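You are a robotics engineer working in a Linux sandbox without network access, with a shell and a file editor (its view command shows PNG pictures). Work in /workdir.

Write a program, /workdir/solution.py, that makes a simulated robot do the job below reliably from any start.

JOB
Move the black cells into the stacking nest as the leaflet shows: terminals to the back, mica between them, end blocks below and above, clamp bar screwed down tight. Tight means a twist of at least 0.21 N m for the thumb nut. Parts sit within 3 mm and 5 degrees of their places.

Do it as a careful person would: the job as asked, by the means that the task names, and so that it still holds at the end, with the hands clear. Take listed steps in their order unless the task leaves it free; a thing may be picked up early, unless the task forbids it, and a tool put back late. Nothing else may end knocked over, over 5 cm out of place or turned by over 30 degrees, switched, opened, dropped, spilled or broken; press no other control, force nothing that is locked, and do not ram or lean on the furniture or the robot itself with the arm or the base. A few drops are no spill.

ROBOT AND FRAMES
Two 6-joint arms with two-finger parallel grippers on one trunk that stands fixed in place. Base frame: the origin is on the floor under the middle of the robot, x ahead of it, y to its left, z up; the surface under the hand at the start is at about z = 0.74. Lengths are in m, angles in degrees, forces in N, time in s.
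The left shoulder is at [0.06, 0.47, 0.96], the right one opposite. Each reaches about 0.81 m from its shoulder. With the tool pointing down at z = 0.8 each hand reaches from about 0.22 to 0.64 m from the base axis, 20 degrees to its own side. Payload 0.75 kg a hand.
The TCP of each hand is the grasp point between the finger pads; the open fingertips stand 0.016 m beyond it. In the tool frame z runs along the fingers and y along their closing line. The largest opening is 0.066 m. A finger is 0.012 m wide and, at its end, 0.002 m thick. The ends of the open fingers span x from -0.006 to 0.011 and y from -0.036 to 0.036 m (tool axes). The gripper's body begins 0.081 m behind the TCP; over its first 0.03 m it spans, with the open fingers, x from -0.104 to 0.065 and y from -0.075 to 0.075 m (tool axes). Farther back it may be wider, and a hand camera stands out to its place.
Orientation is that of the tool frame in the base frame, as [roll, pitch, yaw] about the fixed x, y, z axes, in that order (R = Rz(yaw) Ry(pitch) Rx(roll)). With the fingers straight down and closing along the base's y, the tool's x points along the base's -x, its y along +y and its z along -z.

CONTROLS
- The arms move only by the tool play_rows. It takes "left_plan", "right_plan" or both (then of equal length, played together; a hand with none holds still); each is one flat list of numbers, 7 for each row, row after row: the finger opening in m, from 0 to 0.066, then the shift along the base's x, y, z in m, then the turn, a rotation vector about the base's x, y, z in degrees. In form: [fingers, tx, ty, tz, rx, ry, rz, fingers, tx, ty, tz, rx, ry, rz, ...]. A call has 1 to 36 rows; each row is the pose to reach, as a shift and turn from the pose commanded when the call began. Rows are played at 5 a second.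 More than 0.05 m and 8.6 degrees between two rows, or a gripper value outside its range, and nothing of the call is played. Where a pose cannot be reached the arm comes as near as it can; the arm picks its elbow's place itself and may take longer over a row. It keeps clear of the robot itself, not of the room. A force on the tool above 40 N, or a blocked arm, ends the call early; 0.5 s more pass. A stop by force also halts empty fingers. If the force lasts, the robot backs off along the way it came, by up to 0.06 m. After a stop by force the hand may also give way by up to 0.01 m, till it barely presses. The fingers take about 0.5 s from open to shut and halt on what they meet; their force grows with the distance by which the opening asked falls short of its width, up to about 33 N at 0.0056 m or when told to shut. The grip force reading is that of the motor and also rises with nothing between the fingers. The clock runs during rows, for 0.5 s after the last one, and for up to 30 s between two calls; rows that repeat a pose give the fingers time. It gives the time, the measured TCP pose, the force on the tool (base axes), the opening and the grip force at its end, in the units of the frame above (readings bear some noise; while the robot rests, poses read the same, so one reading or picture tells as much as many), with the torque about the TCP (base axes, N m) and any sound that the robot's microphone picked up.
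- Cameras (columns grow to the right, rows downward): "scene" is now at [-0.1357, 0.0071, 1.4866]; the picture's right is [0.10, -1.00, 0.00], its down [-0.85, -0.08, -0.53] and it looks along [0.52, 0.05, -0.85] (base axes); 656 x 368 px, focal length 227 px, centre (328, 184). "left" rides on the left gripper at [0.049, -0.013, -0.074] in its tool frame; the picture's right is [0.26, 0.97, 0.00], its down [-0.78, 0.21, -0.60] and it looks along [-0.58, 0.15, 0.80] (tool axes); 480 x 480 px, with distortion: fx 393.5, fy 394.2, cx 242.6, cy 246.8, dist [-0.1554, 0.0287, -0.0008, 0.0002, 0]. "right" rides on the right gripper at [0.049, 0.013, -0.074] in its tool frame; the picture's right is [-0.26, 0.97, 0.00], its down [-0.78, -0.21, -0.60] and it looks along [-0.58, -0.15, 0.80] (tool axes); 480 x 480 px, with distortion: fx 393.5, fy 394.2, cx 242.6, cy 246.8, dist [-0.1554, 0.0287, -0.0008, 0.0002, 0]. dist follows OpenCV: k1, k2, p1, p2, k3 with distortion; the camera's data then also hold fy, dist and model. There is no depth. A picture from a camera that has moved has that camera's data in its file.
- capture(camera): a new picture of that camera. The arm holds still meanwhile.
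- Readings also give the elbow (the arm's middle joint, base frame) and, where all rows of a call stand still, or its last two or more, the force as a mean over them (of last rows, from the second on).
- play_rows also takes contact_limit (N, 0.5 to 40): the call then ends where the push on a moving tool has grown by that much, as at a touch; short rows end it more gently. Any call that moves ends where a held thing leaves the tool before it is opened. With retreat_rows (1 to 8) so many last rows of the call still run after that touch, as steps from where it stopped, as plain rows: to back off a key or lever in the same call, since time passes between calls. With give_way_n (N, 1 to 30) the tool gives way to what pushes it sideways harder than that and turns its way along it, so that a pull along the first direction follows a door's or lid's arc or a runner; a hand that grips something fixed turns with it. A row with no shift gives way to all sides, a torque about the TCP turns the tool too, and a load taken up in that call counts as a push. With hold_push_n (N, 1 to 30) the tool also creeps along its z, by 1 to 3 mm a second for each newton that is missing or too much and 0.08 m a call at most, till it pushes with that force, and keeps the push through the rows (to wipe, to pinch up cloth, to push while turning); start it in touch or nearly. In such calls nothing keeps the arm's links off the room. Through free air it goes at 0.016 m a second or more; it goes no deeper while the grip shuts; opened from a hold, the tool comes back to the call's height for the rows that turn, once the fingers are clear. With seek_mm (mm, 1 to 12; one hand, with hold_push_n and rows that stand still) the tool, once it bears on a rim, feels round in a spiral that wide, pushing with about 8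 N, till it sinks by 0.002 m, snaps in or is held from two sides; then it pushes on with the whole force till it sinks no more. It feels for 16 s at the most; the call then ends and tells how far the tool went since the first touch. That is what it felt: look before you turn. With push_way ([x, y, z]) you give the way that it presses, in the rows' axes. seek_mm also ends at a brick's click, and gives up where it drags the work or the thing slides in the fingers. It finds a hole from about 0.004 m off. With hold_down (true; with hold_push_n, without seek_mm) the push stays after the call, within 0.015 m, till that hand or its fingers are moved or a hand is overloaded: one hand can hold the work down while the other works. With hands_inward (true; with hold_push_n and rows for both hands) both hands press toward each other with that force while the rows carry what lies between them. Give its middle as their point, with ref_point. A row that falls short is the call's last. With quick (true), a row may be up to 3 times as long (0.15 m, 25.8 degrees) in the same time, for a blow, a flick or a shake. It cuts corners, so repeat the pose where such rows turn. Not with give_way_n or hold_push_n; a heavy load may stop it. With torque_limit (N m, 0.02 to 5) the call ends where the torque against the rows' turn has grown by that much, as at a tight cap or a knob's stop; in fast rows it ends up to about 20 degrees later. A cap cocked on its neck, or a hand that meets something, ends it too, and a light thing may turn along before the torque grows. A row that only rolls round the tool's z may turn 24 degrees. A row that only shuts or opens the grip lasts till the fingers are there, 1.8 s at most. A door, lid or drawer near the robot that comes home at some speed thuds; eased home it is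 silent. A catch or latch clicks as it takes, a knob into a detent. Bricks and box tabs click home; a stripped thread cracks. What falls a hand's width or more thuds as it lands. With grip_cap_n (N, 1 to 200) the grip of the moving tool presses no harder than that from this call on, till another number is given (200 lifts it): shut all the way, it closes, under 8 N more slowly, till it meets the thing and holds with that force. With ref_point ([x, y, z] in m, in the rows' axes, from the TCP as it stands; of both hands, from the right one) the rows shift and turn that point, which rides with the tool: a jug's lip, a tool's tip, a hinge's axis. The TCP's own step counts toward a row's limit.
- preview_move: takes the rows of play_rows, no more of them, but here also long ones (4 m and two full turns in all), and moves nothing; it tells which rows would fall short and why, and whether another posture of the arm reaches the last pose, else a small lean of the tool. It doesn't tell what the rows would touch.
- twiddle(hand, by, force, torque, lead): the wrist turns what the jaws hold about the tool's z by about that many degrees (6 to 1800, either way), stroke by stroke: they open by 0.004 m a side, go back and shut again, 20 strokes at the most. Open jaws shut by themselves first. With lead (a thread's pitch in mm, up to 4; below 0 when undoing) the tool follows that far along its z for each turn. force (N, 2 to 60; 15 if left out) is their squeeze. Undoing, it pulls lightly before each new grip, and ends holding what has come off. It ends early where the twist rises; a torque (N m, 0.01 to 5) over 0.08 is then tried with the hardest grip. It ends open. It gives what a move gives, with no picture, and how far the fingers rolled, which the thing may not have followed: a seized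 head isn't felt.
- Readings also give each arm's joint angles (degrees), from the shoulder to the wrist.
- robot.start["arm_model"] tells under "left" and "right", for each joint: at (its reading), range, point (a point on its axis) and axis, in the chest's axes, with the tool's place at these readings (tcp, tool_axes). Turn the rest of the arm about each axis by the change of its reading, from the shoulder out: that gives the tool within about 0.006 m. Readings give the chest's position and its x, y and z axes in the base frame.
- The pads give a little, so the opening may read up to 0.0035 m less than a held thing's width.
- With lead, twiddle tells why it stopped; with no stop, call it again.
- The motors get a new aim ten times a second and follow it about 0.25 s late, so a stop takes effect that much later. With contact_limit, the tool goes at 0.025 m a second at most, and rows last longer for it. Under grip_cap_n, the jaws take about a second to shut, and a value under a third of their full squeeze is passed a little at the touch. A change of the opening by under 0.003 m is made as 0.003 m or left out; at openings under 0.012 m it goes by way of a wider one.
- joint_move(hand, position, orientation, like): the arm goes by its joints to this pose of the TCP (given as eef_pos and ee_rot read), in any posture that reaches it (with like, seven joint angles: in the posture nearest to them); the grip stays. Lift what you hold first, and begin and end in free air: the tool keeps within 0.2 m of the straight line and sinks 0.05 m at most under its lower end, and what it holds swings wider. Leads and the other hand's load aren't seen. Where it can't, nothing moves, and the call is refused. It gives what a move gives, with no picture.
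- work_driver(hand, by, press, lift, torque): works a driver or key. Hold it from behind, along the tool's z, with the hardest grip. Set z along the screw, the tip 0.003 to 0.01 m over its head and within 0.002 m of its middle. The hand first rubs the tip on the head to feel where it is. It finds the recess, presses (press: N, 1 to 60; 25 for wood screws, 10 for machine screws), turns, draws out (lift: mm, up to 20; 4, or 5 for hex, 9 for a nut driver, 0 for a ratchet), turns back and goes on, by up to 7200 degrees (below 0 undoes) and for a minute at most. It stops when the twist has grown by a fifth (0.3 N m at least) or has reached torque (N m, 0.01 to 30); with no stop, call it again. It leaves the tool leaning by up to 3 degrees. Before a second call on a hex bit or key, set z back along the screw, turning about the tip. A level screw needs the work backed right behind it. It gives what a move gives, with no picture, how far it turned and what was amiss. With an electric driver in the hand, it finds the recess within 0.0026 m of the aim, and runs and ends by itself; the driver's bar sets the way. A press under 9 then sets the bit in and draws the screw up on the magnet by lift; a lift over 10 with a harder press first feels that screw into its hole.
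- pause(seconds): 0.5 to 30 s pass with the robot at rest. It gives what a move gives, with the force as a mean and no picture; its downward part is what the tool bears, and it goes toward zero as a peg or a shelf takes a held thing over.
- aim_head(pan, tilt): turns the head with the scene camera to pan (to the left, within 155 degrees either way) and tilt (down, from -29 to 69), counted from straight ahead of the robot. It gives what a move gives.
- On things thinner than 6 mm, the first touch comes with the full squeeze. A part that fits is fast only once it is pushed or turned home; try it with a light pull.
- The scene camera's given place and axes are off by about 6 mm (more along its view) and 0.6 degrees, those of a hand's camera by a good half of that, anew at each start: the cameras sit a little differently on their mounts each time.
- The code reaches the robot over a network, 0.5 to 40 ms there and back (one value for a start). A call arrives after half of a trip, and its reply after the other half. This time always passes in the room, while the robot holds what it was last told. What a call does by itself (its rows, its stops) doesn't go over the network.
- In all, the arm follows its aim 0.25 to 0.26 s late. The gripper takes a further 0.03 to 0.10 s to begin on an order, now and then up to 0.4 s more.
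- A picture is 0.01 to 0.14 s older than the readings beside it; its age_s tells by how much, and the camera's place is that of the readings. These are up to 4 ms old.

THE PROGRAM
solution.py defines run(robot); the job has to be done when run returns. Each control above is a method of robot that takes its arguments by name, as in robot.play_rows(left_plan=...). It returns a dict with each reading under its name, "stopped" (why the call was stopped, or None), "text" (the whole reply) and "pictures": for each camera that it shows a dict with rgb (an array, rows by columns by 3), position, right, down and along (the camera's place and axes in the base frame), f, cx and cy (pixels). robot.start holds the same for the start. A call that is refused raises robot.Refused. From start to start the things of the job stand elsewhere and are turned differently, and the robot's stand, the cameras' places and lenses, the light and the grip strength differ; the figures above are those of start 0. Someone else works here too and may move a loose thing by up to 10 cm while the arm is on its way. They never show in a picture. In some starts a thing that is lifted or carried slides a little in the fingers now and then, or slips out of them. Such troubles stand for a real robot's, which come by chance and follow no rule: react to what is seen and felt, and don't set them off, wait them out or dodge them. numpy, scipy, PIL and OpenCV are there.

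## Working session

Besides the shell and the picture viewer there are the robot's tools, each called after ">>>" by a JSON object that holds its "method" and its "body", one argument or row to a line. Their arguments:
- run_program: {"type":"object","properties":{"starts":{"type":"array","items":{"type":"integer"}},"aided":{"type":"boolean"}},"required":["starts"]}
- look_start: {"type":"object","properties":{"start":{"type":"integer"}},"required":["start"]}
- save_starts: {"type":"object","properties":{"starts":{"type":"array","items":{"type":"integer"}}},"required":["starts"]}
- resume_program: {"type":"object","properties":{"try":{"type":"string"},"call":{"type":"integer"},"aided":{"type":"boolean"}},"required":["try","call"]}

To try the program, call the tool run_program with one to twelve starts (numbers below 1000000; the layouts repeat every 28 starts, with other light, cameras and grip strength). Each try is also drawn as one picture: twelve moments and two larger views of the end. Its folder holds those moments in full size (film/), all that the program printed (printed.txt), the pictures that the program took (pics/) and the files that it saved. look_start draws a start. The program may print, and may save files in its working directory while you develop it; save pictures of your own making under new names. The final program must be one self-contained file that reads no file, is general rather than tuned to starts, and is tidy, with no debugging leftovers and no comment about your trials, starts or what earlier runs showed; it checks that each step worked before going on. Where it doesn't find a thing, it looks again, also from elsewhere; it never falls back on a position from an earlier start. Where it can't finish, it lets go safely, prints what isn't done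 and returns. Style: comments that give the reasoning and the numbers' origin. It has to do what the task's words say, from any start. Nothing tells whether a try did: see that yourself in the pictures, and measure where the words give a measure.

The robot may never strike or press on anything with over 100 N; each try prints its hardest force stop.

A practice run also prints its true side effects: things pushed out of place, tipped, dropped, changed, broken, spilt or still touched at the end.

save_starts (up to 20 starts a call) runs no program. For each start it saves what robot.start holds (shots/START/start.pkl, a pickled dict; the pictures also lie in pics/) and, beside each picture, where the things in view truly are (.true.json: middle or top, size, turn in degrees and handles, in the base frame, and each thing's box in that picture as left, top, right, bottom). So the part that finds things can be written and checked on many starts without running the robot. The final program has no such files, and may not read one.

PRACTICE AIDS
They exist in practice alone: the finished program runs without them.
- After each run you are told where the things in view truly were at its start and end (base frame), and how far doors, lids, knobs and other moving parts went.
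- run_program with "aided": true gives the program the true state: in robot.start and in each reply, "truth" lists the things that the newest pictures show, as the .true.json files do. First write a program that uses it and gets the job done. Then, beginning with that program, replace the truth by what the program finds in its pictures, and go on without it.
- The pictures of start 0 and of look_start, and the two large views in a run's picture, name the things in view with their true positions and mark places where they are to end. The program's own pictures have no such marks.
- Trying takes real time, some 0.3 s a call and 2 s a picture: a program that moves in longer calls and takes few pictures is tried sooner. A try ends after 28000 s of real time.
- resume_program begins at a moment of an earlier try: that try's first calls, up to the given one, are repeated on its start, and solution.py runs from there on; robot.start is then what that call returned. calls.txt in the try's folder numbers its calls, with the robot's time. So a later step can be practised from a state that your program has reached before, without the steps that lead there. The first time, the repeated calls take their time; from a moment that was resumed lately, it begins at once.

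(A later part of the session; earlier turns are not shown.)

```bash
cd /workdir; cat src/e_arm.py src/f_bench.py
```

```text
# ---------------------------------------------------------------------------
# An arm: where it truly is, and how to bring it somewhere in spite of friction.
# ---------------------------------------------------------------------------
class Trouble(Exception):
    """A step didn't work out."""


class Arm:
    # The true angles (degrees) and the shoulder's place (m) differ from the readings by a part
    # that lasts through a start and one that changes with posture and load: their spreads.
    LASTING = np.r_[1.0, 1.5, 2.0, 3.0, 3.0, 4.0, 12 * MM, 12 * MM, 8 * MM]
    CHANGING = np.r_[0.15, 0.3, 0.4, 0.7, 0.7, 0.7, np.full(3, 1 * MM)]
    STILL = np.array([0.04, 0.12, 0.2, 0.15, 0.2, 0.15])    # a joint this near to its goal is left alone

    def __init__(self, robot, name):
        self.robot, self.name = robot, name
        self.side = 1 if name == "left" else -1
        self.shoulder = np.array([0.06, 0.47 * self.side, 0.96])
        self.error = np.zeros(18)
        self.doubt = np.diag(np.r_[self.LASTING, self.CHANGING] ** 2)
        # Friction and weight keep each joint off its aim: by lag[0] when it has
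        # turned backward, by lag[1] when forward. Each free move corrects these.
        self.lag = np.array([[0.15, 2.0, 0.8, 0.2, 0.3, 0.3], [-0.15, 0.7, -0.1, -0.3, -0.2, -0.3]])
        self.note(robot.start)
        self.aim, self.aim_known = self.q.copy(), False
        self.q_looked = self.q
        self.asked = self.opening
        self.told_mount = inv(self.read) @ Picture(robot.start["pictures"][name]).T
        self.mount = self.told_mount
        self.held, self.parked = None, False

    def note(self, reply):
        self.reply = reply
        self.read = pose(reply[self.name + "_eef_pos"],
                         Rotation.from_euler("xyz", reply[self.name + "_ee_rot"], degrees=True).as_matrix())
        self.q = backward(self.shoulder, self.read)[0]
        self.opening = reply[self.name + "_opening"]

    def links(self, q, error=None):
        error = self.error[:9] + self.error[9:] if error is None else error
        return forward(self.shoulder + error[6:], q + error[:6])

    @property
    def tool(self):
        """The tool's true pose, as well as it is known."""
        return self.links(self.q)[0][0]

    def angles(self, T, straightest=0.0):
        """The readings at which the tool truly is at these poses."""
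        error = self.error[:9] + self.error[9:]
        return backward(self.shoulder + error[6:], T, straightest) - error[:6]

    def expect(self):
        """The covariance of the tool's true pose before a new picture, and its slopes by the errors."""
        kept = 0.985 * np.exp(-np.linalg.norm(self.q - self.q_looked) / 100)
        keep = np.r_[np.ones(9), np.full(9, kept)]
        self.error, self.q_looked = self.error * keep, self.q
        self.doubt = self.doubt * np.outer(keep, keep) + np.diag(np.r_[np.zeros(9), (1 - kept ** 2) * self.CHANGING ** 2])
        error, here = self.error[:9] + self.error[9:], self.tool
        slopes = np.array([between(here, self.links(self.q, error + 1e-3 * d)[0][0]) / 1e-3 for d in np.eye(9)]).T
        slopes = np.c_[slopes, slopes]
        return slopes @ self.doubt @ slopes.T, slopes

    def learn(self, view, slopes):
        """Correct the errors by the tool's pose as a picture gave it (a Kalman step)."""
        gain = self.doubt @ slopes.T @ np.linalg.inv(view.doubt)
        for _ in range(2):
            self.error = self.error + gain @ between(self.tool, view.tool)
        self.doubt = self.doubt - gain @ (view.doubt - view.doubt_left) @ gain.T

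    def lengths(self, path, mm, degrees):
        """How many rows of that length the steps between rows of angles take."""
        tools = forward(self.shoulder, path)[0]
        steps = np.array([between(a, b) for a, b in zip(tools, tools[1:])]) / spread(mm, degrees)
        return np.linalg.norm(steps.reshape(-1, 2, 3), axis=2).max(1)

    def play(self, aims, opening, **options):
        """Play rows of aimed angles, split where they are near the robot's limits. Returns why it stopped, or None."""
        path = np.vstack([self.aim, aims])
        aims = np.vstack([np.linspace(a, b, int(length) + 2)[1:] for a, b, length in zip(path, aims, self.lengths(path, 45, 8))])
        for some in np.array_split(aims, (len(aims) - 1) // 36 + 1):
            start = forward(self.shoulder, self.aim)[0][0]
            rows = [np.r_[np.clip(opening, 0, 0.066), between(start, T) / spread(1000, 1)] for T in forward(self.shoulder, some)[0]]
            self.note(self.robot.play_rows(**{self.name + "_plan": np.ravel(rows).tolist()}, **options))
            self.aim, self.asked, self.parked = some[-1], opening, False
            if self.reply["stopped"]:
                return self.reply["stopped"]
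        return None

    def follow(self, path, opening=None, pace=1.0, free=True, **options):
        """Go through these rows of angles, easing in and out. free: nothing is expected to hold the tool back."""
        path = np.vstack([self.q, np.clip(path, LOWEST, HIGHEST)])
        done = np.r_[0, np.cumsum(self.lengths(path, 25 * pace, 7 * pace) + 1e-6)]
        count = int(np.ceil(done[-1] + min(2, done[-1])))
        speed = np.minimum(np.minimum(np.arange(count) + 1, count - np.arange(count)), 3)
        goals = np.array([np.interp(np.cumsum(speed) / speed.sum() * done[-1], done, joint) for joint in path.T]).T
        aims, aim, at, way = [], self.aim, self.q, np.full(6, -1)
        for goal in goals:
            moves = (abs(goal - at) > self.STILL) | ((way >= 0) & ((goal > at) == way))
            way = np.where(moves, goal > at, way)
            aim, at = np.where(moves, goal - self.lag[way, np.arange(6)], aim), np.where(moves, goal, at)
            aims.append(aim)
        aims = np.maximum(aims + aims[-1:], LOWEST - 1)
        stopped = self.play(aims, self.asked if opening is None else opening, **options)
        moved = np.flatnonzero(way >= 0)
        if stopped:
            self.aim, self.aim_known = self.q - np.where(way >= 0, self.lag[way, np.arange(6)], self.lag.mean(0)), False
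        elif free:
            self.lag[way[moved], moved] += 0.7 * np.clip((self.q - self.aim)[moved] - self.lag[way[moved], moved], -1, 1)
        LOG.append(dict(arm=self.name, goal=goals[-1], aim=self.aim, q=self.q, way=way, start=path[0], free=free, stopped=stopped, t=self.reply['t'], held=self.held and self.held.kind, force=self.reply[self.name+'_contact_force']))  # DEV
        return stopped

    def line(self, goal, start=None, straightest=0.0):
        """Rows of angles along the straight way to a true pose."""
        start = self.tool if start is None else start
        step = between(start, goal)
        count = int(np.abs(step / spread(8, 3)).max()) + 1
        return self.angles([nudged(start, step * (i + 1) / count) for i in range(count)], straightest)

    def move(self, goal, **options):
        return self.follow(self.line(goal), **options)

    def settle(self, goal, within, tries=4, **options):
        """Move until the tool is within these bounds of a true pose. Returns whether it is."""
        for _ in range(tries):
            if (abs(between(self.tool, goal)) < within).all():
                return True
            if self.move(goal, **options):
                return False
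        return (abs(between(self.tool, goal)) < within).all()

    def fingers(self, opening, rows=2, **options):
        return self.play(np.array([self.aim] * rows), opening, **options)

    def fix_aim(self):
        """After a stop the robot doesn't tell its aim; a move by joints to the spot sets it anew."""
        if not self.aim_known:
            T = forward(self.shoulder, self.aim)[0][0]
            self.note(self.robot.joint_move(hand=self.name, position=T[:3, 3].tolist(), like=self.reply[self.name + "_joint angles"],
                                            orientation=Rotation.from_matrix(T[:3, :3]).as_euler("xyz", degrees=True).tolist()))
            self.aim_known = True


# ---------------------------------------------------------------------------
# The bench with what is known to lie on it.
# ---------------------------------------------------------------------------
ROUGHLY = spread([6, 6, 1.5], [2, 2, 5])                # how well a part's pose is known from afar


class Part:
    def __init__(self, kind, T, sd):
        self.kind, self.size = kind, SIZE[kind]
        self.T, self.sd = T, sd         # in the base frame; while it is held, in the tool's
        self.placed = self.tight = False
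        self.taken_at = None            # the tool's pose when it gripped the part
        self.seen, self.share = 0, 0.0  # how it showed in the last picture, see Thing

    @property
    def boxes(self):
        return Boxes(np.eye(4), self.size / 2)


class Bench:
    def __init__(self, robot):
        self.robot = robot
        self.arms = [Arm(robot, "left"), Arm(robot, "right")]
        self.T, self.parts, self.backdrop = None, [], Boxes()

    def lying(self):
        return [part for part in self.parts if all(part is not arm.held for arm in self.arms)]

    def loose(self, kind=None):
        return [part for part in self.parts if not part.placed and kind in (None, part.kind)]

    def obstacles(self, *without, fixed=True):
        return sum((part.boxes.at(part.T) for part in self.lying() if part not in without),
                   (FIXTURE_BOXES + self.backdrop).at(self.T) if fixed and self.T is not None else Boxes())

    def resting(self, part, T):
        """The pose in which the part would lie at T's place and heading: its middle as low as what is under it allows."""
        T = upright(T)
        grid = np.array([(x, y, 0) for x in np.linspace(-0.5, 0.5, 14) for y in np.linspace(-0.47, 0.47, 25)]) * part.size
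        if part.kind == "nut":          # it stands on its boss
            T[2, 3] = np.median(self.obstacles(part).top(apply(T, grid / 2))) + part.size[2] / 2
            return T
        under = self.obstacles(part).top(apply(T, grid))
        # The underside is the plane over all these points that is lowest in the middle.
        z, a, b = linprog([1, 0, 0], -np.c_[np.ones(len(grid)), grid[:, :2]], -under, bounds=(None, None)).x
        T[2, 3] = z + part.size[2] / 2 * np.sqrt(1 + a * a + b * b)
        return T @ turn("y", -np.degrees(np.arctan(a))) @ turn("x", np.degrees(np.arctan(b)))

    def room(self, arm, q, obstacles, opening, far=0.03):
        """The least distance of the arm from the obstacles, for rows of angles."""
        tool, link, forearm = arm.links(q)
        return np.min([gaps(tool, finger_boxes(opening), obstacles, far) + 3 * MM,      # their boxes are ample
                       gaps(tool, body_boxes(arm.side), obstacles, far), gaps(link, LINK_BOXES, obstacles, far),
                       gaps(forearm, FOREARM_BOXES, obstacles, far)], 0)

    def ways_to_lie(self, part, T):
        """The poses in which the part may rest about there: near an edge it may have tipped or not."""
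        ways = []
        for x, y in ((0, 0), (7, 0), (-7, 0), (0, 7), (0, -7)):
            way = self.resting(part, shift(x * MM, y * MM) @ T)
            way[:2, 3] = T[:2, 3]
            if all(abs(between(way, other) / spread(3, 3)).max() > 1 for other in ways):
                ways.append(way)
        return ways + [way @ turn("z", 180) for way in ways if part.kind == "cell"]

    def match(self, view, n, guesses, reach, spares=()):
        """Fit the view's thing n from each guess of a pose and spread, and keep the best; spares serve where none fits well."""
        best = first = view.things[n]
        for k, (T, sd) in enumerate([*guesses, *spares]):
            if k >= len(guesses) and best.share > 0.72:
                break
            view.things[n] = thing = Thing(first.solids, T, sd, first.rides)
            view.search(reach, (-6, -3, 0, 3, 6), thing)
            view.fit(thing)
            if k == 0 or thing.merit > best.merit + 3 + 0.05 * best.seen:   # the earlier guess is the likelier
                best = thing
        view.things[n] = best

    def guesses(self, arm, part, unsure):
        """Likely poses of a part with their spreads, and less likely ones."""
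        loosely = spread(5, 6)
        if part is not arm.held:
            likely = [(T, ROUGHLY) for T in self.ways_to_lie(part, part.T)] if unsure else [(part.T, part.sd)]
            return likely, [(part.T, spread(8, 10))]
        # The pads turn a part square and push it to the middle. It slips most easily by turning about the closing line.
        across = part.T[:3, 0] * np.sign(part.T[1, 0])
        square = about(TIP, pose(R=Rotation.align_vectors([(0, 1, 0)], [across])[0].as_matrix())) @ part.T
        square[1, 3] = 0
        likely = [(square, part.sd), (part.T, part.sd)] if unsure else [(part.T, part.sd)]
        slipped = [about(TIP, turn("y", angle)) @ square for angle in (0, 8, -8, 18, -18, 30, -30, 45, -45, 65, -65)]
        slipped[3:3] = [square @ shift(y=y * MM) for y in (12, -12)]
        return likely, [(T, loosely) for T in slipped]

    def look(self, arm, focus=None, unsure=False, calibrate=False):
        """Take a picture with the arm's camera and correct the poses of the tool and of the parts in view.

        The part in focus is searched for more widely; unsure: it may also lie in another way than was thought."""
        debug_before(self, arm, focus, unsure, calibrate)  # DEV
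        picture = Picture(self.robot.capture(camera=arm.name)["pictures"][arm.name])
        arm.read = picture.T @ inv(arm.told_mount)
        arm.q = backward(arm.shoulder, arm.read)[0]
        doubt, slopes = arm.expect()
        parts = self.lying() + [arm.held] * (arm.held is not None)
        fingers = Thing(finger_solids(arm.opening), np.eye(4), spread(3, 0.2) if calibrate else None, True)
        view = View(picture, [Thing(SOLIDS[part.kind], part.T, part.sd, part is arm.held) for part in parts]
                    + [fingers, Thing(BENCH + FIXTURE, self.T)], arm.tool, arm.mount, doubt)
        if np.degrees(np.sqrt(doubt.diagonal()[3:].max())) > 1.5:
            view.search(70, (-8, -4, 0, 4, 8), width=5)
        view.search(21, (-2, 0, 2))
        if calibrate:
            view.search(33, thing=fingers)
        if focus:
            likely, spares = self.guesses(arm, focus, unsure)
            self.match(view, parts.index(focus), likely, 45 if unsure else 24, spares)
        view.fit()
        if calibrate:                   # the fingers are where the tool is: what differs is the camera's place
            view.mount, view.tool, fingers.T = inv(fingers.T) @ arm.mount, view.tool @ fingers.T, np.eye(4)
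            arm.mount = view.mount
        arm.learn(view, slopes)
        for part, thing in zip(parts, view.things):
            part.seen, part.share = thing.seen, thing.share
            near = np.linalg.norm(view.relative(thing)[:3, 3]) < 0.42      # from farther off a fit is no better than ROUGHLY
            if thing.share > (0.45 if part is focus else 0.6) and (near or part is focus):
                part.T, part.sd = thing.T, np.maximum(thing.sd_left, spread(1, 0.7))
        debug_view(self, arm, view, focus and view.things[parts.index(focus)])  # DEV
        return view

    def travel(self, arm, goal, opening=None):
        """Go to a true pose: straight up as far as needed, across by the joints, straight down."""
        obstacles, start = self.obstacles(), arm.tool
        wide = max(arm.opening, opening or 0)

        def room(q):
            held = gaps(arm.links(q)[0], arm.held.boxes.at(arm.held.T), obstacles) if arm.held else 1.0
            return np.minimum(self.room(arm, q, obstacles, wide), held)

        ends = room(np.vstack([arm.q, arm.angles(goal)]))
        for height in min(start[2, 3], goal[2, 3]) + np.arange(0, 0.36, 0.02):
            a, b = (raised(T, max(0, height - T[2, 3])) for T in (start, goal))
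            up = arm.line(a, start, 14)
            down = np.vstack([arm.line(b, goal, 14)[::-1], arm.angles(goal)])
            count = int(abs(down[0] - up[-1]).max() / 1.5) + 2
            across = np.linspace(up[-1], down[0], count)
            # Near its ends the way may be as tight as the ends are; farther off it needs 20 mm.
            tcp = arm.links(across)[0][:, :3, 3]
            need = np.minimum(20 * MM, np.minimum(ends[0] + 0.5 * np.linalg.norm(tcp - start[:3, 3], axis=1),
                                                  ends[1] + 0.5 * np.linalg.norm(tcp - goal[:3, 3], axis=1)))
            if ((room(across) >= need - MM).all() and room(up).min() >= min(ends[0], 4 * MM) - 2 * MM
                    and room(down).min() >= min(ends[1], 4 * MM) - 2 * MM):
                stopped = arm.follow(np.vstack([up, across, down]), opening)
                if stopped:
                    raise Trouble(f"the {arm.name} arm was stopped on its way: {stopped}")
                return
        raise Trouble(f"no free way for the {arm.name} arm")

    def park(self, arm):
        """Fold the arm at its own side, out of the other's way and of the head camera's view."""
        if not arm.parked:
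            self.travel(arm, arm.links(np.array([5 * arm.side, -5, 105, 0, 80, 0]))[0][0])
            arm.fix_aim()
            arm.parked = True

    def go_and_see(self, arm, point, focus=None, calibrate=False):
        """Look at a point, clear of the fingers, from as upright a pose as the arm reaches. Returns the view, or None."""
        away = np.degrees(np.arctan2(*(point - arm.shoulder)[1::-1]))
        for lean, distance in itertools.product(range(-10, 56, 5), (0.32, 0.38)):
            R = (turn("z", away) @ turn("y", 180 - lean))[:3, :3]
            T = pose(point - R @ (arm.mount[:3, 3] + distance * np.array([-0.38, 0, 0.92])), R)
            q = arm.angles(T)
            if ((q > LOWEST + 20) & (q < HIGHEST - 10)).all() and self.room(arm, q, self.obstacles(), 0.066)[0] > 25 * MM:
                self.use(arm)
                self.travel(arm, T, 0.066)
                return self.look(arm, focus, focus is not None, calibrate)
        return None

    def use(self, arm):
        """Make way for this arm."""
        for other in self.arms:
            if other is not arm:
                self.park(other)
```

```bash
cd /workdir; cat src/g_find.py src/g_plan.py
```

```text
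# ---------------------------------------------------------------------------
# Finding the fixture and the parts.
# ---------------------------------------------------------------------------
WANTED = {"cell": 6, "mica": 5, "block": 2, "bar": 1, "nut": 2}
MADE_OF = {"cell": ("black", "red"), "mica": ("tan",), "block": ("metal", "grey", "white"), "bar": ("orange",),
           "nut": ("black",)}
MAP_STEP = 3 * MM
MAP = np.stack(np.meshgrid(np.arange(-0.25, 0.36, MAP_STEP), np.arange(-0.6, 0.6, MAP_STEP), indexing="ij"), -1)
HEAD_DOUBT = np.diag(spread(6, 0.6) ** 2)               # how far off the head camera's given pose is


def find_fixture(picture):
    """The bench frame, from the head camera's picture; None if the fixture doesn't show."""
    best = (-np.inf, None)
    for x, y in itertools.product(np.arange(0.36, 0.62, 0.05), np.arange(-0.25, 0.26, 0.05)):
        fixture = Thing(BENCH + FIXTURE, shift(x, y, BENCH_Z), spread([50, 50, 0.1], [0.01, 0.01, 10]))
        view = View(picture, [fixture], picture.T, np.eye(4), HEAD_DOUBT / 100)
        best = max(best, (view.search(40, range(-9, 10, 3), fixture, width=6), view), key=lambda pair: pair[0])
    view = best[1].fit().fit()
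    return view.things[0].T if view.things[0].share > 0.35 else None


def from_above(bench, view, height):
    """Maps of the bench at a height: the stuff that is seen, the stuff that is foreseen, and what is in sight."""
    picture = view.picture
    X = apply(inv(view.tool @ view.mount) @ bench.T, np.dstack([MAP, np.full(MAP.shape[:2], height)]))
    uv = picture.pixel(X)
    in_sight = picture.inside(uv) & (X[..., 2] > 0)
    seen, foreseen = np.zeros((2,) + in_sight.shape, int)
    seen[in_sight] = picture.stuffs()[tuple(np.round(uv[in_sight]).astype(int).T[::-1])]
    depth, foreseen[in_sight], _ = view.cast(uv[in_sight])
    in_sight[in_sight] = depth > X[in_sight, 2] - 25 * MM
    return seen, foreseen, in_sight


def find_backdrop(bench, view):
    """Boxes for what stands behind the fixture, such as the leaflet: it begins where the green bench ends for long."""
    seen, _, in_sight = from_above(bench, view, 0.0)
    covered = cv2.blur(np.where(in_sight, seen != STUFF["green"], 0.5).astype(np.float32), (9, 1))
    boxes, depth = Boxes(), round(0.09 / MAP_STEP)      # deeper than any part that lies there
    first = np.searchsorted(MAP[:, 0, 0], 0.14)
    for j in range(0, MAP.shape[1], 10):
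        feet = [i for i in range(first, len(MAP) - depth) if covered[i, j] > 0.8 and covered[i:i + depth, j].mean() > 0.9]
        if feet:                        # the leaflet leans back by some 30 degrees; 20 are reckoned with
            boxes += Boxes.of(((0, 60), (-20, 20), (0, 320))).at(shift(*MAP[feet[0], j]) @ turn("y", 20))
    return boxes


def likely_places(kind, maps):
    """Where the maps show a patch of the kind's size and colour that nothing known accounts for: x, y and heading."""
    seen, foreseen, in_sight = maps
    own = [STUFF[name] for name in MADE_OF[kind]]
    evidence = (np.where(np.isin(seen, own), 1.0 - np.isin(foreseen, own), -1.0) * in_sight).astype(np.float32)
    count = int(np.hypot(*SIZE[kind][:2]) / 2 / MAP_STEP) + 7
    offsets = np.stack(np.meshgrid(*[np.arange(-count, count + 1) * MAP_STEP] * 2, indexing="ij"), -1)
    yaws, scores = range(0, 180, 180 if kind == "nut" else 5), []
    for yaw in yaws:
        local = abs(offsets @ turn("z", yaw)[:2, :2])
        beyond = np.hypot(*local.T) - SIZE[kind][0] / 2 if kind == "nut" else (local - SIZE[kind][:2] / 2).max(-1)
        inside, ring = beyond < -MM, (beyond > 9 * MM) & (beyond < 18 * MM)
        if kind == "cell":              # without its label
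            inside &= (local[..., 0] > 20 * MM) | (local[..., 1] > 38 * MM)
        scores.append(cv2.filter2D(evidence, -1, inside / inside.sum(), borderType=cv2.BORDER_CONSTANT)
                      - 1.5 * cv2.filter2D(np.maximum(evidence, 0), -1, ring / ring.sum()))
    score, yaw = np.max(scores, 0), np.array(yaws)[np.argmax(scores, 0)]
    for _ in range(WANTED[kind] + 4):
        best = np.unravel_index(score.argmax(), score.shape)
        if score[best] < 0.2:
            return
        say('  candidate', kind, MAP[best] * 1000, yaw[best], round(float(score[best]), 2))  # DEV
        yield (*MAP[best], yaw[best])
        local = abs((MAP - MAP[best]) @ turn("z", yaw[best])[:2, :2])
        score[(local < 0.8 * SIZE[kind][:2]).all(-1)] = 0


def missing(bench):
    return [kind for kind, count in WANTED.items() if sum(part.kind == kind for part in bench.parts) < count]


def terminals_first(view, T):
    """A cell's pose, turned round if its red terminal shows at the other side."""
    ways = [T, T @ turn("z", 180)]
    tab = np.array([(x, y, 7) for x in (19, 22, 25) for y in (34, 42, 50)]) * MM
    uv = np.array([view.picture.pixel(apply(inv(view.tool @ view.mount) @ way, tab)) for way in ways])
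    redness = pick(view.picture.colour, uv)[..., 1].mean(1)
    return ways[int(redness[1] > redness[0] + 0.15)]


def discover(bench, view, level):
    """Add the missing parts that the view shows lying about that high over the bench."""
    for kind in missing(bench):
        eye, top = (view.tool @ view.mount)[:3, 3], level + SIZE[kind][2]
        for x, y, yaw in likely_places(kind, from_above(bench, view, top)):
            part, T = Part(kind, None, ROUGHLY), bench.T @ shift(x, y, top) @ turn("z", yaw)
            sight = T[:3, 3] - eye
            for _ in range(2):          # along the line of sight to the height at which it rests
                part.T = bench.resting(part, T)
                T[:3, 3] += sight * np.clip(part.T[2, 3] + part.size[2] / 2 - T[2, 3], -0.012, 0.012) / sight[2]
            if abs(part.T[2, 3] + part.size[2] / 2 - T[2, 3]) > 12 * MM:
                continue
            view.things.insert(0, Thing(SOLIDS[kind], part.T))
            bench.match(view, 0, [(T, ROUGHLY) for T in bench.ways_to_lie(part, part.T)], 20)
            thing = view.things[0]
            say('    fit', thing.matched, thing.seen, rel(bench, thing.T))  # DEV
            if thing.share > 0.45 and gaps(thing.T, part.boxes, bench.obstacles())[0] > -6 * MM:
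                part.T = thing.T = thing.expected = terminals_first(view, thing.T) if kind == "cell" else thing.T
                bench.parts.append(part)
                if kind not in missing(bench):
                    break
            else:
                view.things.pop(0)


def head_view(bench, picture):
    """Forget the loose parts, and find anew those that the head camera's picture shows on the bench."""
    view = View(picture, [], picture.T, np.eye(4), HEAD_DOUBT)
    for n in range(2):                  # parts hide edges of the fixture, so the first fit, without them, is a little off
        bench.parts = [part for part in bench.parts if part.placed]
        view.things = [Thing(SOLIDS[part.kind], part.T) for part in bench.parts] + [Thing(BENCH + FIXTURE, bench.T)]
        if n == 0:
            view.search(16)
            view.fit()
        bench.backdrop = find_backdrop(bench, view)
        discover(bench, view, 8 * MM)
        if n == 0:
            view.fit()
    return view


def find_bench(bench):
    """Find the fixture with the head camera, and measure each hand's camera and each arm's errors against it."""
    for arm in bench.arms:
        bench.park(arm)
    for pan, tilt in ((0, 50), (15, 62), (-15, 40)):
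        bench.robot.aim_head(pan=pan, tilt=tilt)
        picture = Picture(bench.robot.capture(camera="scene")["pictures"]["scene"])
        T = find_fixture(picture)
        if T is not None:
            break
    else:
        raise Trouble("the stacking nest isn't to be seen")
    bench.T = T
    view = head_view(bench, picture)
    bench.T = upright(picture.T @ inv(view.tool) @ T)
    bench.T[2, 3] = BENCH_Z
    for part in bench.parts:
        part.T = bench.T @ inv(T) @ part.T
    debug_view(bench, None, view, None)  # DEV
    for arm in bench.arms[::-1]:
        bench.go_and_see(arm, apply(bench.T, (-0.05, 0.18 * arm.side, 0)), calibrate=True)


def find_parts(bench, anew):
    """Find the parts that are missing, or all loose ones anew: what the head camera doesn't show, with the hands' cameras."""
    # A part that has slipped may also lie in the nest or across the guides.
    levels = [8 * MM, max([part.T[2, 3] + part.size[2] / 2 - BENCH_Z for part in bench.parts if part.placed] + [NEST_FLOOR]),
              GUIDE_TOP]
    if anew:
        for arm in bench.arms:
            bench.park(arm)
        view = head_view(bench, Picture(bench.robot.capture(camera="scene")["pictures"]["scene"]))
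        for level in levels[1:]:
            discover(bench, view, level)
        debug_view(bench, None, view, None)  # DEV
    left, right = bench.arms
    for arm, x, y in ((left, 110, 0), (left, 100, 300), (left, -120, 300), (left, -120, 50),
                      (right, 110, -50), (right, 100, -300), (right, -120, -300), (right, -120, 0)):
        view = missing(bench) and bench.go_and_see(arm, apply(bench.T, (x * MM, y * MM, 0)))
        for level in levels if view else ():
            discover(bench, view, level)
    if missing(bench):
        raise Trouble("not found: " + ", ".join(missing(bench)))


# ---------------------------------------------------------------------------
# Planning: which arm takes which part how, and whether it has to lay it down on
# the way, for the other arm or for a better grip. Each choice has a cost; one
# more lift costs LIFT, and what can't be done costs infinitely much.
# ---------------------------------------------------------------------------
LIFT = 3.0
HOVER = 30 * MM                         # the hand comes straight down from this far above
TURNS = {"cell": [0], "mica": [0, 180], "block": [0, 180], "bar": [0, 180], "nut": range(0, 360, 15)}
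LEANS = range(-57, 58, 3)
DEPTH = {"cell": -4 * MM, "block": -4 * MM, "mica": -4 * MM, "bar": -2 * MM, "nut": -2 * MM}


def jaws_for(kind):
    """The opening that passes a part's sides; a cell's terminals stand out by 4 mm."""
    return min(0.066, SIZE[kind][0] + 16 * MM)


def make_grips(kind, yaws, leans, alongs, tilts=(0,), skews=(0,)):
    """Poses of the tool in a part's frame, and their costs.

    A lean about the closing line keeps the pads flat on the part's sides; tilt and skew don't."""
    yaw, lean, along, tilt, skew = np.array(list(itertools.product(yaws, leans, alongs, tilts, skews)), float).T
    down = np.array([[0, 1, 0], [1, 0, 0], [0, 0, -1.0]])
    R = turns("z", skew) @ turns("y", tilt) @ turns("z", yaw) @ turns("x", -lean) @ down
    depth = DEPTH[kind] - SIZE[kind][0] / 2 * np.tan(np.radians(abs(tilt)))
    weight = 0.1 if kind == "mica" else 0.6             # a heavy part held off its middle may swing down
    cost = weight * (along / 50) ** 2 + 0.3 * (lean / 45) ** 2 + 0.3 * abs(tilt) + 0.15 * abs(skew) * (kind != "nut")
    return poses(np.c_[0 * along, along * MM, depth] - R @ TIP, R), cost


def grips_for(kind, awkward=False):
    if kind == "nut":
        return make_grips(kind, (0, 180), LEANS, [0], range(-24, 25, 6) if awkward else [0], range(0, 180, 6))
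    if awkward:
        return make_grips(kind, (0, 180), range(-60, 61, 5), range(-60, 61, 15), range(-20, 21, 5), np.linspace(-27, 27, 9))
    return make_grips(kind, (0, 180), LEANS, range(-60, 61, 6))


def tip_corners(opening):
    return np.array([(x * MM, s * opening / 2, TIP[2], 1) for s in (-1, 1) for x in (-1, 4, 9)]).T


def strain(bench, arm, T, obstacles, opening):
    """The cost of tool poses: it rises as the elbow gets straight or the room gets tight."""
    q = arm.angles(T)
    cost = np.full(len(q), np.inf)
    some = np.flatnonzero(((q > LOWEST + SPARE) & (q < HIGHEST - SPARE)).all(1))
    for chunk in np.array_split(some, len(some) // 1000 + 1):
        if len(chunk):
            room = bench.room(arm, q[chunk], obstacles, opening, far=10 * MM)
            short = np.maximum([(10 * MM - room) / (7 * MM), (32 - q[chunk, 2]) / 15, (q[chunk, 1] - 73) / 8], 0)
            cost[chunk] = np.where(room > 2.5 * MM, (short ** 2).sum(0), np.inf)
    return cost


def reach_for(bench, arm, part, T, grips):
    """The costs of holding a part that lies at T by these grips, and the tool's poses.

    Where the finger ends would meet what is under them, the tool stays that much higher."""
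    tools, cost = T @ grips, np.full(len(grips), np.inf)
    some = np.flatnonzero(arm.angles(tools)[:, 2] > LOWEST[2])
    if not len(some):
        return cost, tools
    obstacles, opening = bench.obstacles(part), jaws_for(part.kind)
    ends = (tools[some] @ np.c_[tip_corners(opening + 3 * MM), tip_corners(part.size[0])])[:, :3].transpose(0, 2, 1)
    lift = np.maximum((obstacles.widened(3 * MM).top(ends) - ends[..., 2]).max(1), 0)
    tools[some, 2, 3] += lift
    # How far the higher finger reaches down the part's side.
    heights = (inv(T) @ tools[some] @ tip_corners(part.size[0]))[:, 2].reshape(-1, 2, 3)
    bite = part.size[2] / 2 - (0.75 * heights.min(2) + 0.25 * heights.max(2)).max(1)
    some, bite = some[bite > 1.5 * MM], bite[bite > 1.5 * MM]
    enough = min(8 * MM, part.size[2] + 2 * MM)
    cost[some] = 3 * np.maximum(1 - bite / enough, 0) ** 2 + np.maximum(
        *(strain(bench, arm, raised(tools[some], h), obstacles, opening) for h in (0, HOVER)))
    return cost, tools


class Plan:
    """The ways by which a part gets to its seat, the pose in which it is to end."""

    def __init__(self, bench, kind, seat):
        self.bench, self.kind, self.seat = bench, kind, seat
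        self.grips, self.effort = grips_for(kind)
        self.direct, self.spot_costs = {}, {}
        for arm in bench.arms:
            # A grip comes out some millimetres and degrees off, so its neighbours' costs count too.
            cost = self.to_seat(arm, self.grips)[0]
            worst = maximum_filter(cost.reshape(2, len(LEANS), -1), (1, 3, 3)).ravel()
            self.direct[arm] = 0.5 * cost + 0.5 * np.minimum(worst, cost + 2 * LIFT)

    def to_seat(self, arm, grips):
        """For each grip: the cost of lowering the part to its seat, and its pose where it is let go.

        A slab may go down between the guides tilted a little, and fall the last bit, to save reach."""
        size, slab = SIZE[self.kind], self.kind in STACK
        obstacles, opening = self.bench.obstacles(*self.bench.loose()), size[0] + 10 * MM
        entry = self.bench.T[2, 3] + (GUIDE_TOP if slab else STUD_TOP) + size[2] / 2 + 10 * MM - self.seat[2, 3]
        best, releases = np.full(len(grips), np.inf), np.tile(self.seat, (len(grips), 1, 1))
        for yaw, tilt in itertools.product(TURNS[self.kind], (0, -4, -8, -12, -16) if slab else (0,)):
            T = self.seat @ turn("y", tilt) @ turn("z", yaw)
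            slant = abs(tilt) * (0.04 + 8 * size[2])    # a thick part has little play left then
            lowest = np.full(len(grips), size[0] / 2 * np.sin(np.radians(abs(tilt))))
            if slab:                                    # the finger ends stay above the layer beneath
                ends = (T @ grips @ tip_corners(size[0]))[:, 2].min(1)
                lowest = np.maximum(lowest, self.seat[2, 3] - size[2] / 2 - ends)
            some, worst = np.flatnonzero(best > slant), np.zeros(len(grips))
            for height in np.r_[np.arange(entry, 45 * MM, -12 * MM), np.arange(min(entry, 40 * MM), -3 * MM, -4 * MM)]:
                if not len(some):
                    break
                at = np.tile(T, (len(some), 1, 1))
                at[:, 2, 3] += np.maximum(height, lowest[some] + MM)
                worst[some] = np.maximum(worst[some], strain(self.bench, arm, at @ grips[some], obstacles, opening))
                cost = worst[some] + slant + (max(height, 0) / (12 * MM)) ** 1.5
                better = (cost < best[some]) & (height < (41 * MM if slab else 4 * MM))
                best[some[better]], releases[some[better]] = cost[better], at[better]
                some = some[np.isfinite(cost)]
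        return best, releases

    def spots(self, part):
        """Free places to lay the part down, and the costs from there on."""
        if part not in self.spot_costs:
            places = [(-110, y, 0) for y in (-50, 0, 40)] + [(-185, y, 0) for y in range(-60, 301, 60)]
            if self.kind != "nut":
                places = ([(x, y, 16) for x, y in POCKETS] + places
                          + [(x, y, 10) for x in range(-140, 61, 40) for y in (-195, -210, -385)])
            self.spot_costs[part] = []
            for place in places:
                T = self.bench.T @ shift(*np.array(place) * MM) @ shift(z=part.size[2] / 2)
                if gaps(T, part.boxes, self.bench.obstacles(part, fixed=False))[0] < 8 * MM:
                    continue
                for yaw in (0, 180) if self.kind == "cell" else (0,):
                    costs = [np.inf]
                    for arm, direct in self.direct.items():
                        some = np.flatnonzero(np.isfinite(direct))
                        some = some[np.argsort(direct[some] + self.effort[some])[:300]]
                        if len(some):
                            there = reach_for(self.bench, arm, part, T @ turn("z", yaw), self.grips[some])[0]
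                            costs.append((there + direct[some] + self.effort[some]).min())
                    if np.isfinite(min(costs)):
                        self.spot_costs[part] += [(LIFT + min(costs), T @ turn("z", yaw + t)) for t in TURNS[self.kind]]
            self.spot_costs[part].sort(key=lambda spot: spot[0])
        return self.spot_costs[part]

    def to_spot(self, arm, part, grips):
        """For each grip: the cost of the way through the best place to lay the part down, and the tool's pose there."""
        best, tools = np.full(len(grips), np.inf), np.tile(np.eye(4), (len(grips), 1, 1))
        for onward, T in self.spots(part):
            some = np.flatnonzero(best > onward + 0.3)
            if len(some):
                cost, there = reach_for(self.bench, arm, part, T, grips[some])
                better = cost + onward < best[some]
                best[some[better]], tools[some[better]] = cost[better] + onward, there[better]
        return best, tools

    def choose(self, parts, arms, near=None):
        """The cheapest way to begin: (cost, part, arm, grip).

        Detours and awkward grips are only looked at where nothing cheaper is left. near: the tool's pose, if it is there already."""
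        best = (np.inf, None, None, None)
        for least, awkward, detour in ((0, False, False), (LIFT + 0.5, False, True), (LIFT + 1.5, True, True)):
            for part, arm in itertools.product(parts, arms):
                if best[0] < least:
                    return best
                grips, effort = grips_for(self.kind, True) if awkward else (self.grips, self.effort)
                cost, tools = reach_for(self.bench, arm, part, part.T, grips)
                cost += effort
                if near is not None:
                    cost += 2 * np.linalg.norm(tools[:, :3, :3] - near[:3, :3], axis=(1, 2))
                if detour:
                    cost[np.argsort(cost)[200:]] = np.inf
                    some = np.flatnonzero(np.isfinite(cost))
                    if len(some):
                        cost[some] += np.minimum(self.to_spot(arm, part, grips[some])[0], self.to_seat(arm, grips[some])[0])
                else:
                    cost += self.direct[arm]
                if cost.min() < best[0]:
                    best = (cost.min(), part, arm, grips[cost.argmin()])
        return best
```

```bash
cd /workdir; cat src/h_handle.py src/i_screw.py src/j_job.py
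```

```text
# ---------------------------------------------------------------------------
# Handling: taking a part, setting it into its seat, laying it down.
# ---------------------------------------------------------------------------
def off(arm, goal):
    """How far the tool is from a pose, in mm and degrees."""
    return abs(between(arm.tool, goal) / spread(1, 1))


def check(stopped, doing):
    if stopped:
        raise Trouble(f"stopped while {doing}: {stopped}")


def come_over(bench, arm, goal, opening=None):
    """Bring the tool to a pose in free air, to about a millimetre sideways."""
    if (off(arm, goal) > (15, 15, 25, 10, 10, 10)).any():
        bench.travel(arm, goal, opening)
    else:
        arm.settle(goal, spread([0.7, 0.7, 3.5], [0.8, 0.8, 0.5]), 3, opening=opening)
        check(arm.reply["stopped"], "taking aim")


def take(bench, plan, parts):
    """Take the handiest of these parts and lift it. Returns the arm."""
    _, part, arm, grip = plan.choose(parts, bench.arms)
    if part is None:
        raise Trouble(f"no {plan.kind} is within reach")
    bench.use(arm)
    opening, height = jaws_for(part.kind), HOVER
    tool = reach_for(bench, arm, part, part.T, grip[None])[1][0]
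    for n in range(7):
        come_over(bench, arm, raised(tool, height), opening)
        bench.look(arm, part, unsure=n == 0)
        moved = [other for other in bench.loose() if other is part and part.share < 0.45 or other.seen > 60 and other.share < 0.15]
        if moved:
            raise Trouble(f"a {moved[0].kind} isn't where it was")
        cost, (tool,) = reach_for(bench, arm, part, part.T, grip[None])
        if n == 0 or not np.isfinite(cost[0]):
            _, _, _, grip = plan.choose([part], [arm], near=arm.tool)
            if grip is None:
                raise Trouble(f"the {part.kind} can't be taken as it lies")
            tool = reach_for(bench, arm, part, part.T, grip[None])[1][0]
        say('take', part.kind, arm.name, describe(part.T, tool), 'off', off(arm, tool))  # DEV
        if n and (off(arm, tool) < (2.5, 2.5, 40, 2, 2, 2)).all():
            break
        height = 20 * MM
    # Where the finger ends have to go down to what the part lies on, they are to touch it.
    touch = tool[2, 3] - (part.T @ grip)[2, 3] > 0.5 * MM
    goal = raised(tool, -1.5 * MM * touch)
    for _ in range(3):
        check(arm.move(goal, pace=0.5, free=not touch), f"reaching for the {part.kind}")
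        if (off(arm, tool) < (2.5, 2.5, 1.2 if touch else 2.0, 2, 2, 2)).all():
            break
    say('at grip', u(between(tool, arm.tool)), 'touch', touch, force(arm))  # DEV
    if off(arm, tool)[2] > 5:
        raise Trouble(f"the fingers didn't get down beside the {part.kind}")
    # Mica is pressed edge to edge, so no harder than its few grams need.
    arm.fingers(0.0, 4, grip_cap_n=14 if part.kind == "mica" else 200)
    say('opening', arm.opening, arm.reply[arm.name + '_grip_force'])  # DEV
    if not -4 * MM < arm.opening - part.size[0] < 13 * MM:
        raise Trouble(f"the fingers didn't get the {part.kind}")
    if part.kind == "nut":              # it is round: its x is taken to run along the closing line
        part.T = part.T @ turn("z", heading(arm.tool @ turn("z", 90)) - heading(part.T))
    arm.held, part.taken_at = part, arm.tool
    part.T, part.sd = inv(arm.tool) @ part.T, spread(3, 4)
    check(arm.move(raised(arm.tool, 35 * MM), pace=0.5, free=False), f"lifting the {part.kind}")
    look_at_held(bench, arm, unsure=True)
    return arm


def look_at_held(bench, arm, unsure=False):
    """Measure the part in the hand: it may have slid."""
    part = arm.held
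    part.sd = np.maximum(part.sd, spread(2, [1, 3, 1]))
    bench.look(arm, part, unsure)
    say('held', describe(np.eye(4), inv(part.T)), 'at', rel(bench, arm.tool @ part.T), arm.opening)  # DEV
    if arm.opening < part.size[0] - 5 * MM:
        raise Trouble(f"the {part.kind} has slipped out")


def let_go(bench, arm, T, sd, clear):
    """Open the fingers, see that the part lies about at T, and rise to the height clear."""
    part = arm.held
    arm.fingers(min(0.066, arm.opening + 10 * MM), 3, grip_cap_n=200)
    arm.held, part.T, part.sd = None, T, sd
    check(arm.move(raised(arm.tool, 12 * MM), pace=0.5, free=False), "leaving a part")
    bench.look(arm, part)
    say('rests', rel(bench, part.T), round(part.share, 2))  # DEV
    check(arm.move(raised(arm.tool, max(clear - arm.tool[2, 3], 15 * MM)), pace=0.7), "leaving a part")


def lay_down(bench, plan, arm):
    """Lay the held part where it is best taken anew."""
    part = arm.held
    cost, (tool,) = plan.to_spot(arm, part, inv(part.T)[None])
    if not np.isfinite(cost[0]):
        raise Trouble(f"no place to lay the {part.kind} down")
    T = tool @ part.T
    say('lay', part.kind, rel(bench, T), cost)  # DEV
    for n in range(4):
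        come_over(bench, arm, raised(T @ inv(part.T), 12 * MM if n else HOVER))
        look_at_held(bench, arm)
        if (off(arm, T @ inv(part.T)) < (2, 2, 40, 2, 2, 1.5)).all():
            break
    for _ in range(2):
        check(arm.move(T @ inv(part.T), pace=0.4, free=False), f"laying the {part.kind} down")
        if off(arm, T @ inv(part.T))[2] < 2.5:
            break
    say('laid', rel(bench, arm.tool @ part.T), force(arm))  # DEV
    let_go(bench, arm, bench.resting(part, arm.tool @ part.T), ROUGHLY, 0)


def set_in(bench, plan, arm):
    """Lower the held part to its seat and let go. Where the grip won't do for that, the part stays in the hand."""
    part, slab = arm.held, plan.kind in STACK
    rim = bench.T[2, 3] + (GUIDE_TOP if slab else STUD_TOP)
    # The guides' flare takes up 3 mm; the holes of bar and nuts have less than 1 mm to spare.
    within = (1.2, 1.2, 0.7) if slab else (0.6, 0.6, 0.35 if plan.kind == "bar" else 180)
    grip = None
    for n in range(12):
        if grip is None or (abs(between(grip, inv(part.T)) / spread(2.5, 2)) > 1).any():
            grip = inv(part.T)
            cost, (release,) = plan.to_seat(arm, grip[None])
            say('to seat', cost, rel(bench, release))  # DEV
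            if not np.isfinite(cost[0]) or cost[0] > LIFT + 1.5 and cost[0] > plan.to_spot(arm, part, grip[None])[0][0] + 1:
                return
            entry = raised(release, rim - release[2, 3] + abs(release[2, :3]) @ part.size / 2)
        come_over(bench, arm, raised(entry, (6 if n else 14) * MM) @ inv(part.T))
        look_at_held(bench, arm)
        error = abs(between(arm.tool @ part.T, entry) / spread(1, 1))
        if n == 0 or (error[[0, 1, 5]] > np.multiply(within, 1 + 0.15 * n)).any() or error[3:5].max() > 2:
            continue
        # First just past the rim: a part that catches there only turns in the fingers.
        inside = raised(entry, -min(14 * MM if slab else 6 * MM, entry[2, 3] - release[2, 3]))
        stopped = lower(arm, inside)
        look_at_held(bench, arm)
        error = between(inside, arm.tool @ part.T) / spread(1, 1)
        if not stopped and error[2] < 4.5 and (abs(error) < (3, 3, 10, 3.5, 4, 180 if plan.kind == "nut" else 2)).all():
            if not lower(arm, release) and (arm.tool @ part.T)[2, 3] < release[2, 3] + 5 * MM:
                break
        say('caught', error)  # DEV
        check(arm.move(raised(arm.tool, entry[2, 3] + 8 * MM - (arm.tool @ part.T)[2, 3]), pace=0.5, free=False), "backing out")
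    else:
        raise Trouble(f"the {part.kind} doesn't go into its seat")
    say('release', rel(bench, arm.tool @ part.T), force(arm), 'room', bench.room(arm, arm.q, bench.obstacles(), arm.opening) * 1000, arm.q)  # DEV
    yaw = min(TURNS[plan.kind], key=lambda yaw: abs(wrap(heading(plan.seat) + yaw - heading(release))))
    let_go(bench, arm, plan.seat @ turn("z", yaw), spread([1, 1, 3], [2, 2, 1]), bench.T[2, 3] + 0.2)


def lower(arm, T):
    """Lower the held part to a pose, slowly, in steps after each of which the way is corrected. Returns why it stopped."""
    goal = T @ inv(arm.held.T)
    for _ in range(5):
        left = arm.tool[2, 3] - goal[2, 3]
        if left < 2.5 * MM:
            break
        stopped = arm.move(raised(goal, left - 45 * MM if left > 60 * MM else 0), pace=0.4, free=False)
        say('  lower', u(between(goal, arm.tool)), force(arm))  # DEV
        if stopped or arm.reply[arm.name + "_contact_force"][2] > 12:
            return stopped
    return None


# ---------------------------------------------------------------------------
# Screwing a nut down: stroke by stroke, the hand turning about the stud.
# ---------------------------------------------------------------------------
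NUT_SET, NUT_HOME = 174.5 * MM, 166 * MM                # height of a nut's middle on the stud's end, and on the bar
PITCH = 1.25 * MM                       # M8
TIGHT = 0.21                            # N m
STROKE_STEP = 6                         # degrees between the poses of a stroke
NUT_JAWS = 44 * MM


def stroke_for(bench, nut):
    """The arm and its grips along the longest clockwise stroke, of half a turn at most, that it can make with ease."""
    best = (-np.inf, None, None)
    for arm, lean in itertools.product(bench.arms, range(-45, 46, 3)):
        grips = make_grips("nut", [0], [lean], [0], skews=range(540, 0, -STROKE_STEP))[0]
        grips[:, 2, 3] += 1.5 * MM      # the finger ends stay clear of the bar
        tools = pose(nut.T[:3, 3]) @ grips
        cost = np.maximum(*(strain(bench, arm, raised(tools, h), bench.obstacles(nut), NUT_JAWS) for h in (0, 15 * MM)))
        for count in range(7, 32, 4):
            worst = np.lib.stride_tricks.sliding_window_view(cost, count).max(1)
            merit, first = np.log(count) - worst.min() - 0.01 * abs(lean), worst.argmin()
            if merit > best[0]:
                best = (merit, arm, grips[first:first + count])
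    if best[1] is None:
        raise Trouble("a nut on its stud is out of reach")
    return best[1:]


def screw_down(bench, nut):
    """Turn a nut that sits on its stud down on the bar, and tighten it."""
    arm, grips = stroke_for(bench, nut)
    stroke = STROKE_STEP * (len(grips) - 1)

    def tools(some, height=0.0):
        return raised(pose(nut.T[:3, 3]) @ grips[some], height)

    def look():
        nut.sd = spread([1, 1, 2], 1)
        bench.look(arm, nut)
        say('nut', rel(bench, nut.T), nut.share)  # DEV
        if nut.share < 0.45:
            nut.placed = False
            raise Trouble("a nut isn't on its stud")

    bench.use(arm)
    for height in (25 * MM, 15 * MM):
        come_over(bench, arm, tools(0, height), NUT_JAWS)
        look()
    seated = False
    for n in range(int(1.5 * (NUT_SET - NUT_HOME) / PITCH * 360 / stroke) + 4):
        arm.settle(tools(0), spread([1.2, 1.2, 2.2], 2), 3, pace=0.5)
        check(arm.reply["stopped"] or arm.fingers(0.0, 3, grip_cap_n=200), "gripping a nut")
        # The hand bears down by a millimetre, so that the thread takes.
        path = arm.angles(tools(slice(1, None), min(arm.tool[2, 3] - tools(0)[2, 3], 2 * MM) - MM))
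        if seated:
            # The pads slip round the nut at about 0.45 N m, so turning on can't strip the thread.
            twists = []
            for q in path[:5]:
                check(arm.follow(q[None], pace=0.3, free=False), "tightening a nut")
                twists.append(arm.reply[arm.name + "_torque"][2])
            say('twists', twists)  # DEV
            nut.tight = sorted(twists)[-2] > TIGHT + 0.08       # the reading is good to about 0.08 N m
            stopped = None
        else:
            stopped = arm.follow(path, free=False, torque_limit=0.35)
            say('stroke', n, force(arm), u(between(tools(-1), arm.tool)))  # DEV
        arm.fingers(NUT_JAWS, 2)
        arm.fix_aim()
        if nut.tight:
            break
        reached = np.linalg.norm(arm.angles(tools(slice(None))) - arm.q, axis=1).argmin()
        nut.T = raised(nut.T, -PITCH * STROKE_STEP * reached / 360)
        check(arm.follow(arm.angles(tools(slice(reached, None, -1), MM))), "going back round a nut")
        if stopped or n % 4 == 0:
            look()
        seated = stopped and nut.T[2, 3] < BENCH_Z + NUT_HOME + 2 * MM
    check(arm.move(raised(arm.tool, 20 * MM), pace=0.5), "leaving a nut")
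    look()
    if not nut.tight:
        raise Trouble("a nut doesn't get tight")


# ---------------------------------------------------------------------------
# The job, in the leaflet's order.
# ---------------------------------------------------------------------------
def seats(bench):
    """Each part's kind and the pose in which it is let go."""
    kinds = STACK + ["bar"]
    tops = NEST_FLOOR + np.cumsum([SIZE[kind][2] for kind in kinds])
    return ([(kind, bench.T @ shift(z=top - SIZE[kind][2] / 2)) for kind, top in zip(kinds, tops)]
            + [("nut", bench.T @ shift(0, y, NUT_SET)) for y in (STUD_Y, -STUD_Y)])


def sits(part, kind, seat):
    """Whether the part is in this seat. Guides and studs hold it much closer than a picture tells."""
    steps = [between(seat @ turn("z", yaw), part.T) / spread([4, 4, 4.5], [6, 6, 10]) for yaw in TURNS[kind]]
    return part.kind == kind and abs(np.array(steps)).max(1).min() < 1


def in_the_nest(bench, part):
    return (abs(apply(inv(bench.T), part.T[:3, 3])[:2]) < (55 * MM, 115 * MM)).all()


def bring(bench, kind, seat, parts, to_seat=True):
    """Bring one of these parts to the seat, laying it down on the way where that is needed; or only lay it down."""
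    for _ in range(4):
        plan = Plan(bench, kind, seat)
        arm = take(bench, plan, parts)
        part = arm.held
        if to_seat:
            set_in(bench, plan, arm)
        if not arm.held:
            if part.share < 0.45 or not sits(part, kind, seat):
                bench.go_and_see(arm, seat[:3, 3], part)
            if part.share < 0.45:
                raise Trouble(f"the {kind} doesn't show in its seat")
            part.placed = sits(part, kind, seat)
        else:
            lay_down(bench, plan, arm)
        if part.placed or not to_seat:
            return
        parts = [part]
    raise Trouble(f"the {kind} didn't get to its seat")


def next_step(bench):
    """Do what comes next, by what is known of the bench. Returns False when nothing is left to do."""
    places = seats(bench)
    placed = [part for part in bench.parts if part.placed]
    slack = [part for part in placed if part.kind == "nut" and not part.tight]
    if slack:
        screw_down(bench, slack[0])
        return True
    if len(placed) == len(places):
        return False
    kind, seat = places[len(placed)]
    for part in bench.loose():
        if in_the_nest(bench, part):    # it has slipped, or was let go and hangs
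            bench.go_and_see(bench.arms[int(bench.T[1, 3] < 0)], part.T[:3, 3], part)
            part.placed = part.share > 0.45 and sits(part, kind, seat)
            if not part.placed:
                bring(bench, part.kind, dict(places)[part.kind] if part.kind != kind else seat, [part], part.kind == kind)
            return True
    # A nut behind the nest is only within reach over the empty nest, so it is brought to the front first.
    behind = [nut for nut in bench.loose("nut") if apply(inv(bench.T), nut.T[:3, 3])[0] > 0]
    if behind and not placed:
        bring(bench, *places[-2], behind, to_seat=False)
    else:
        bring(bench, kind, seat, bench.loose(kind))
    return True


def get_clear(bench):
    """After a trouble: put back what is still held, open the fingers, and rise."""
    for arm in bench.arms:
        if not arm.parked:
            part = arm.held
            if part and arm.opening > part.size[0] - 5 * MM:
                come_over(bench, arm, raised(part.taken_at, HOVER))
                arm.move(raised(part.taken_at, MM), pace=0.4, free=False)
            if part:
                arm.held, part.T = None, bench.resting(part, part.taken_at @ part.T)
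            arm.fingers(max(arm.opening + 10 * MM, 40 * MM), 3, grip_cap_n=200)
            arm.move(raised(arm.tool, 40 * MM), pace=0.5, free=False)
            arm.fix_aim()


def run(robot):
    robot = Counting(robot)  # DEV
    bench, troubles, shaken = Bench(robot), 0, False
    if RESUME: bench = restore(robot, RESUME)  # DEV
    while troubles < 25:
        try:
            if bench.T is None:
                find_bench(bench)
            elif shaken:
                get_clear(bench)
            find_parts(bench, anew=shaken)
            shaken = False
            checkpoint(bench, str(sum(part.placed for part in bench.parts)))  # DEV
            if STOP(bench): break  # DEV
            if not next_step(bench):
                break
        except (Trouble, robot.Refused) as trouble:
            print("Trouble:", trouble)
            troubles, shaken = troubles + 1, True
    dump()  # DEV
    try:
        if shaken and bench.T is not None:
            get_clear(bench)
        for arm in bench.arms:
            bench.park(arm)
    except (Trouble, robot.Refused) as trouble:
        print("Trouble:", trouble)
    left = [kind for kind, count in WANTED.items() if sum(part.kind == kind and part.placed for part in bench.parts) < count]
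    if left or sum(part.tight for part in bench.parts) < 2:
        print("Not done: the nuts aren't both tight." + "".join(f" A {kind} isn't in place." for kind in left))
    else:
        print("Done: the stack is built and clamped.")
```

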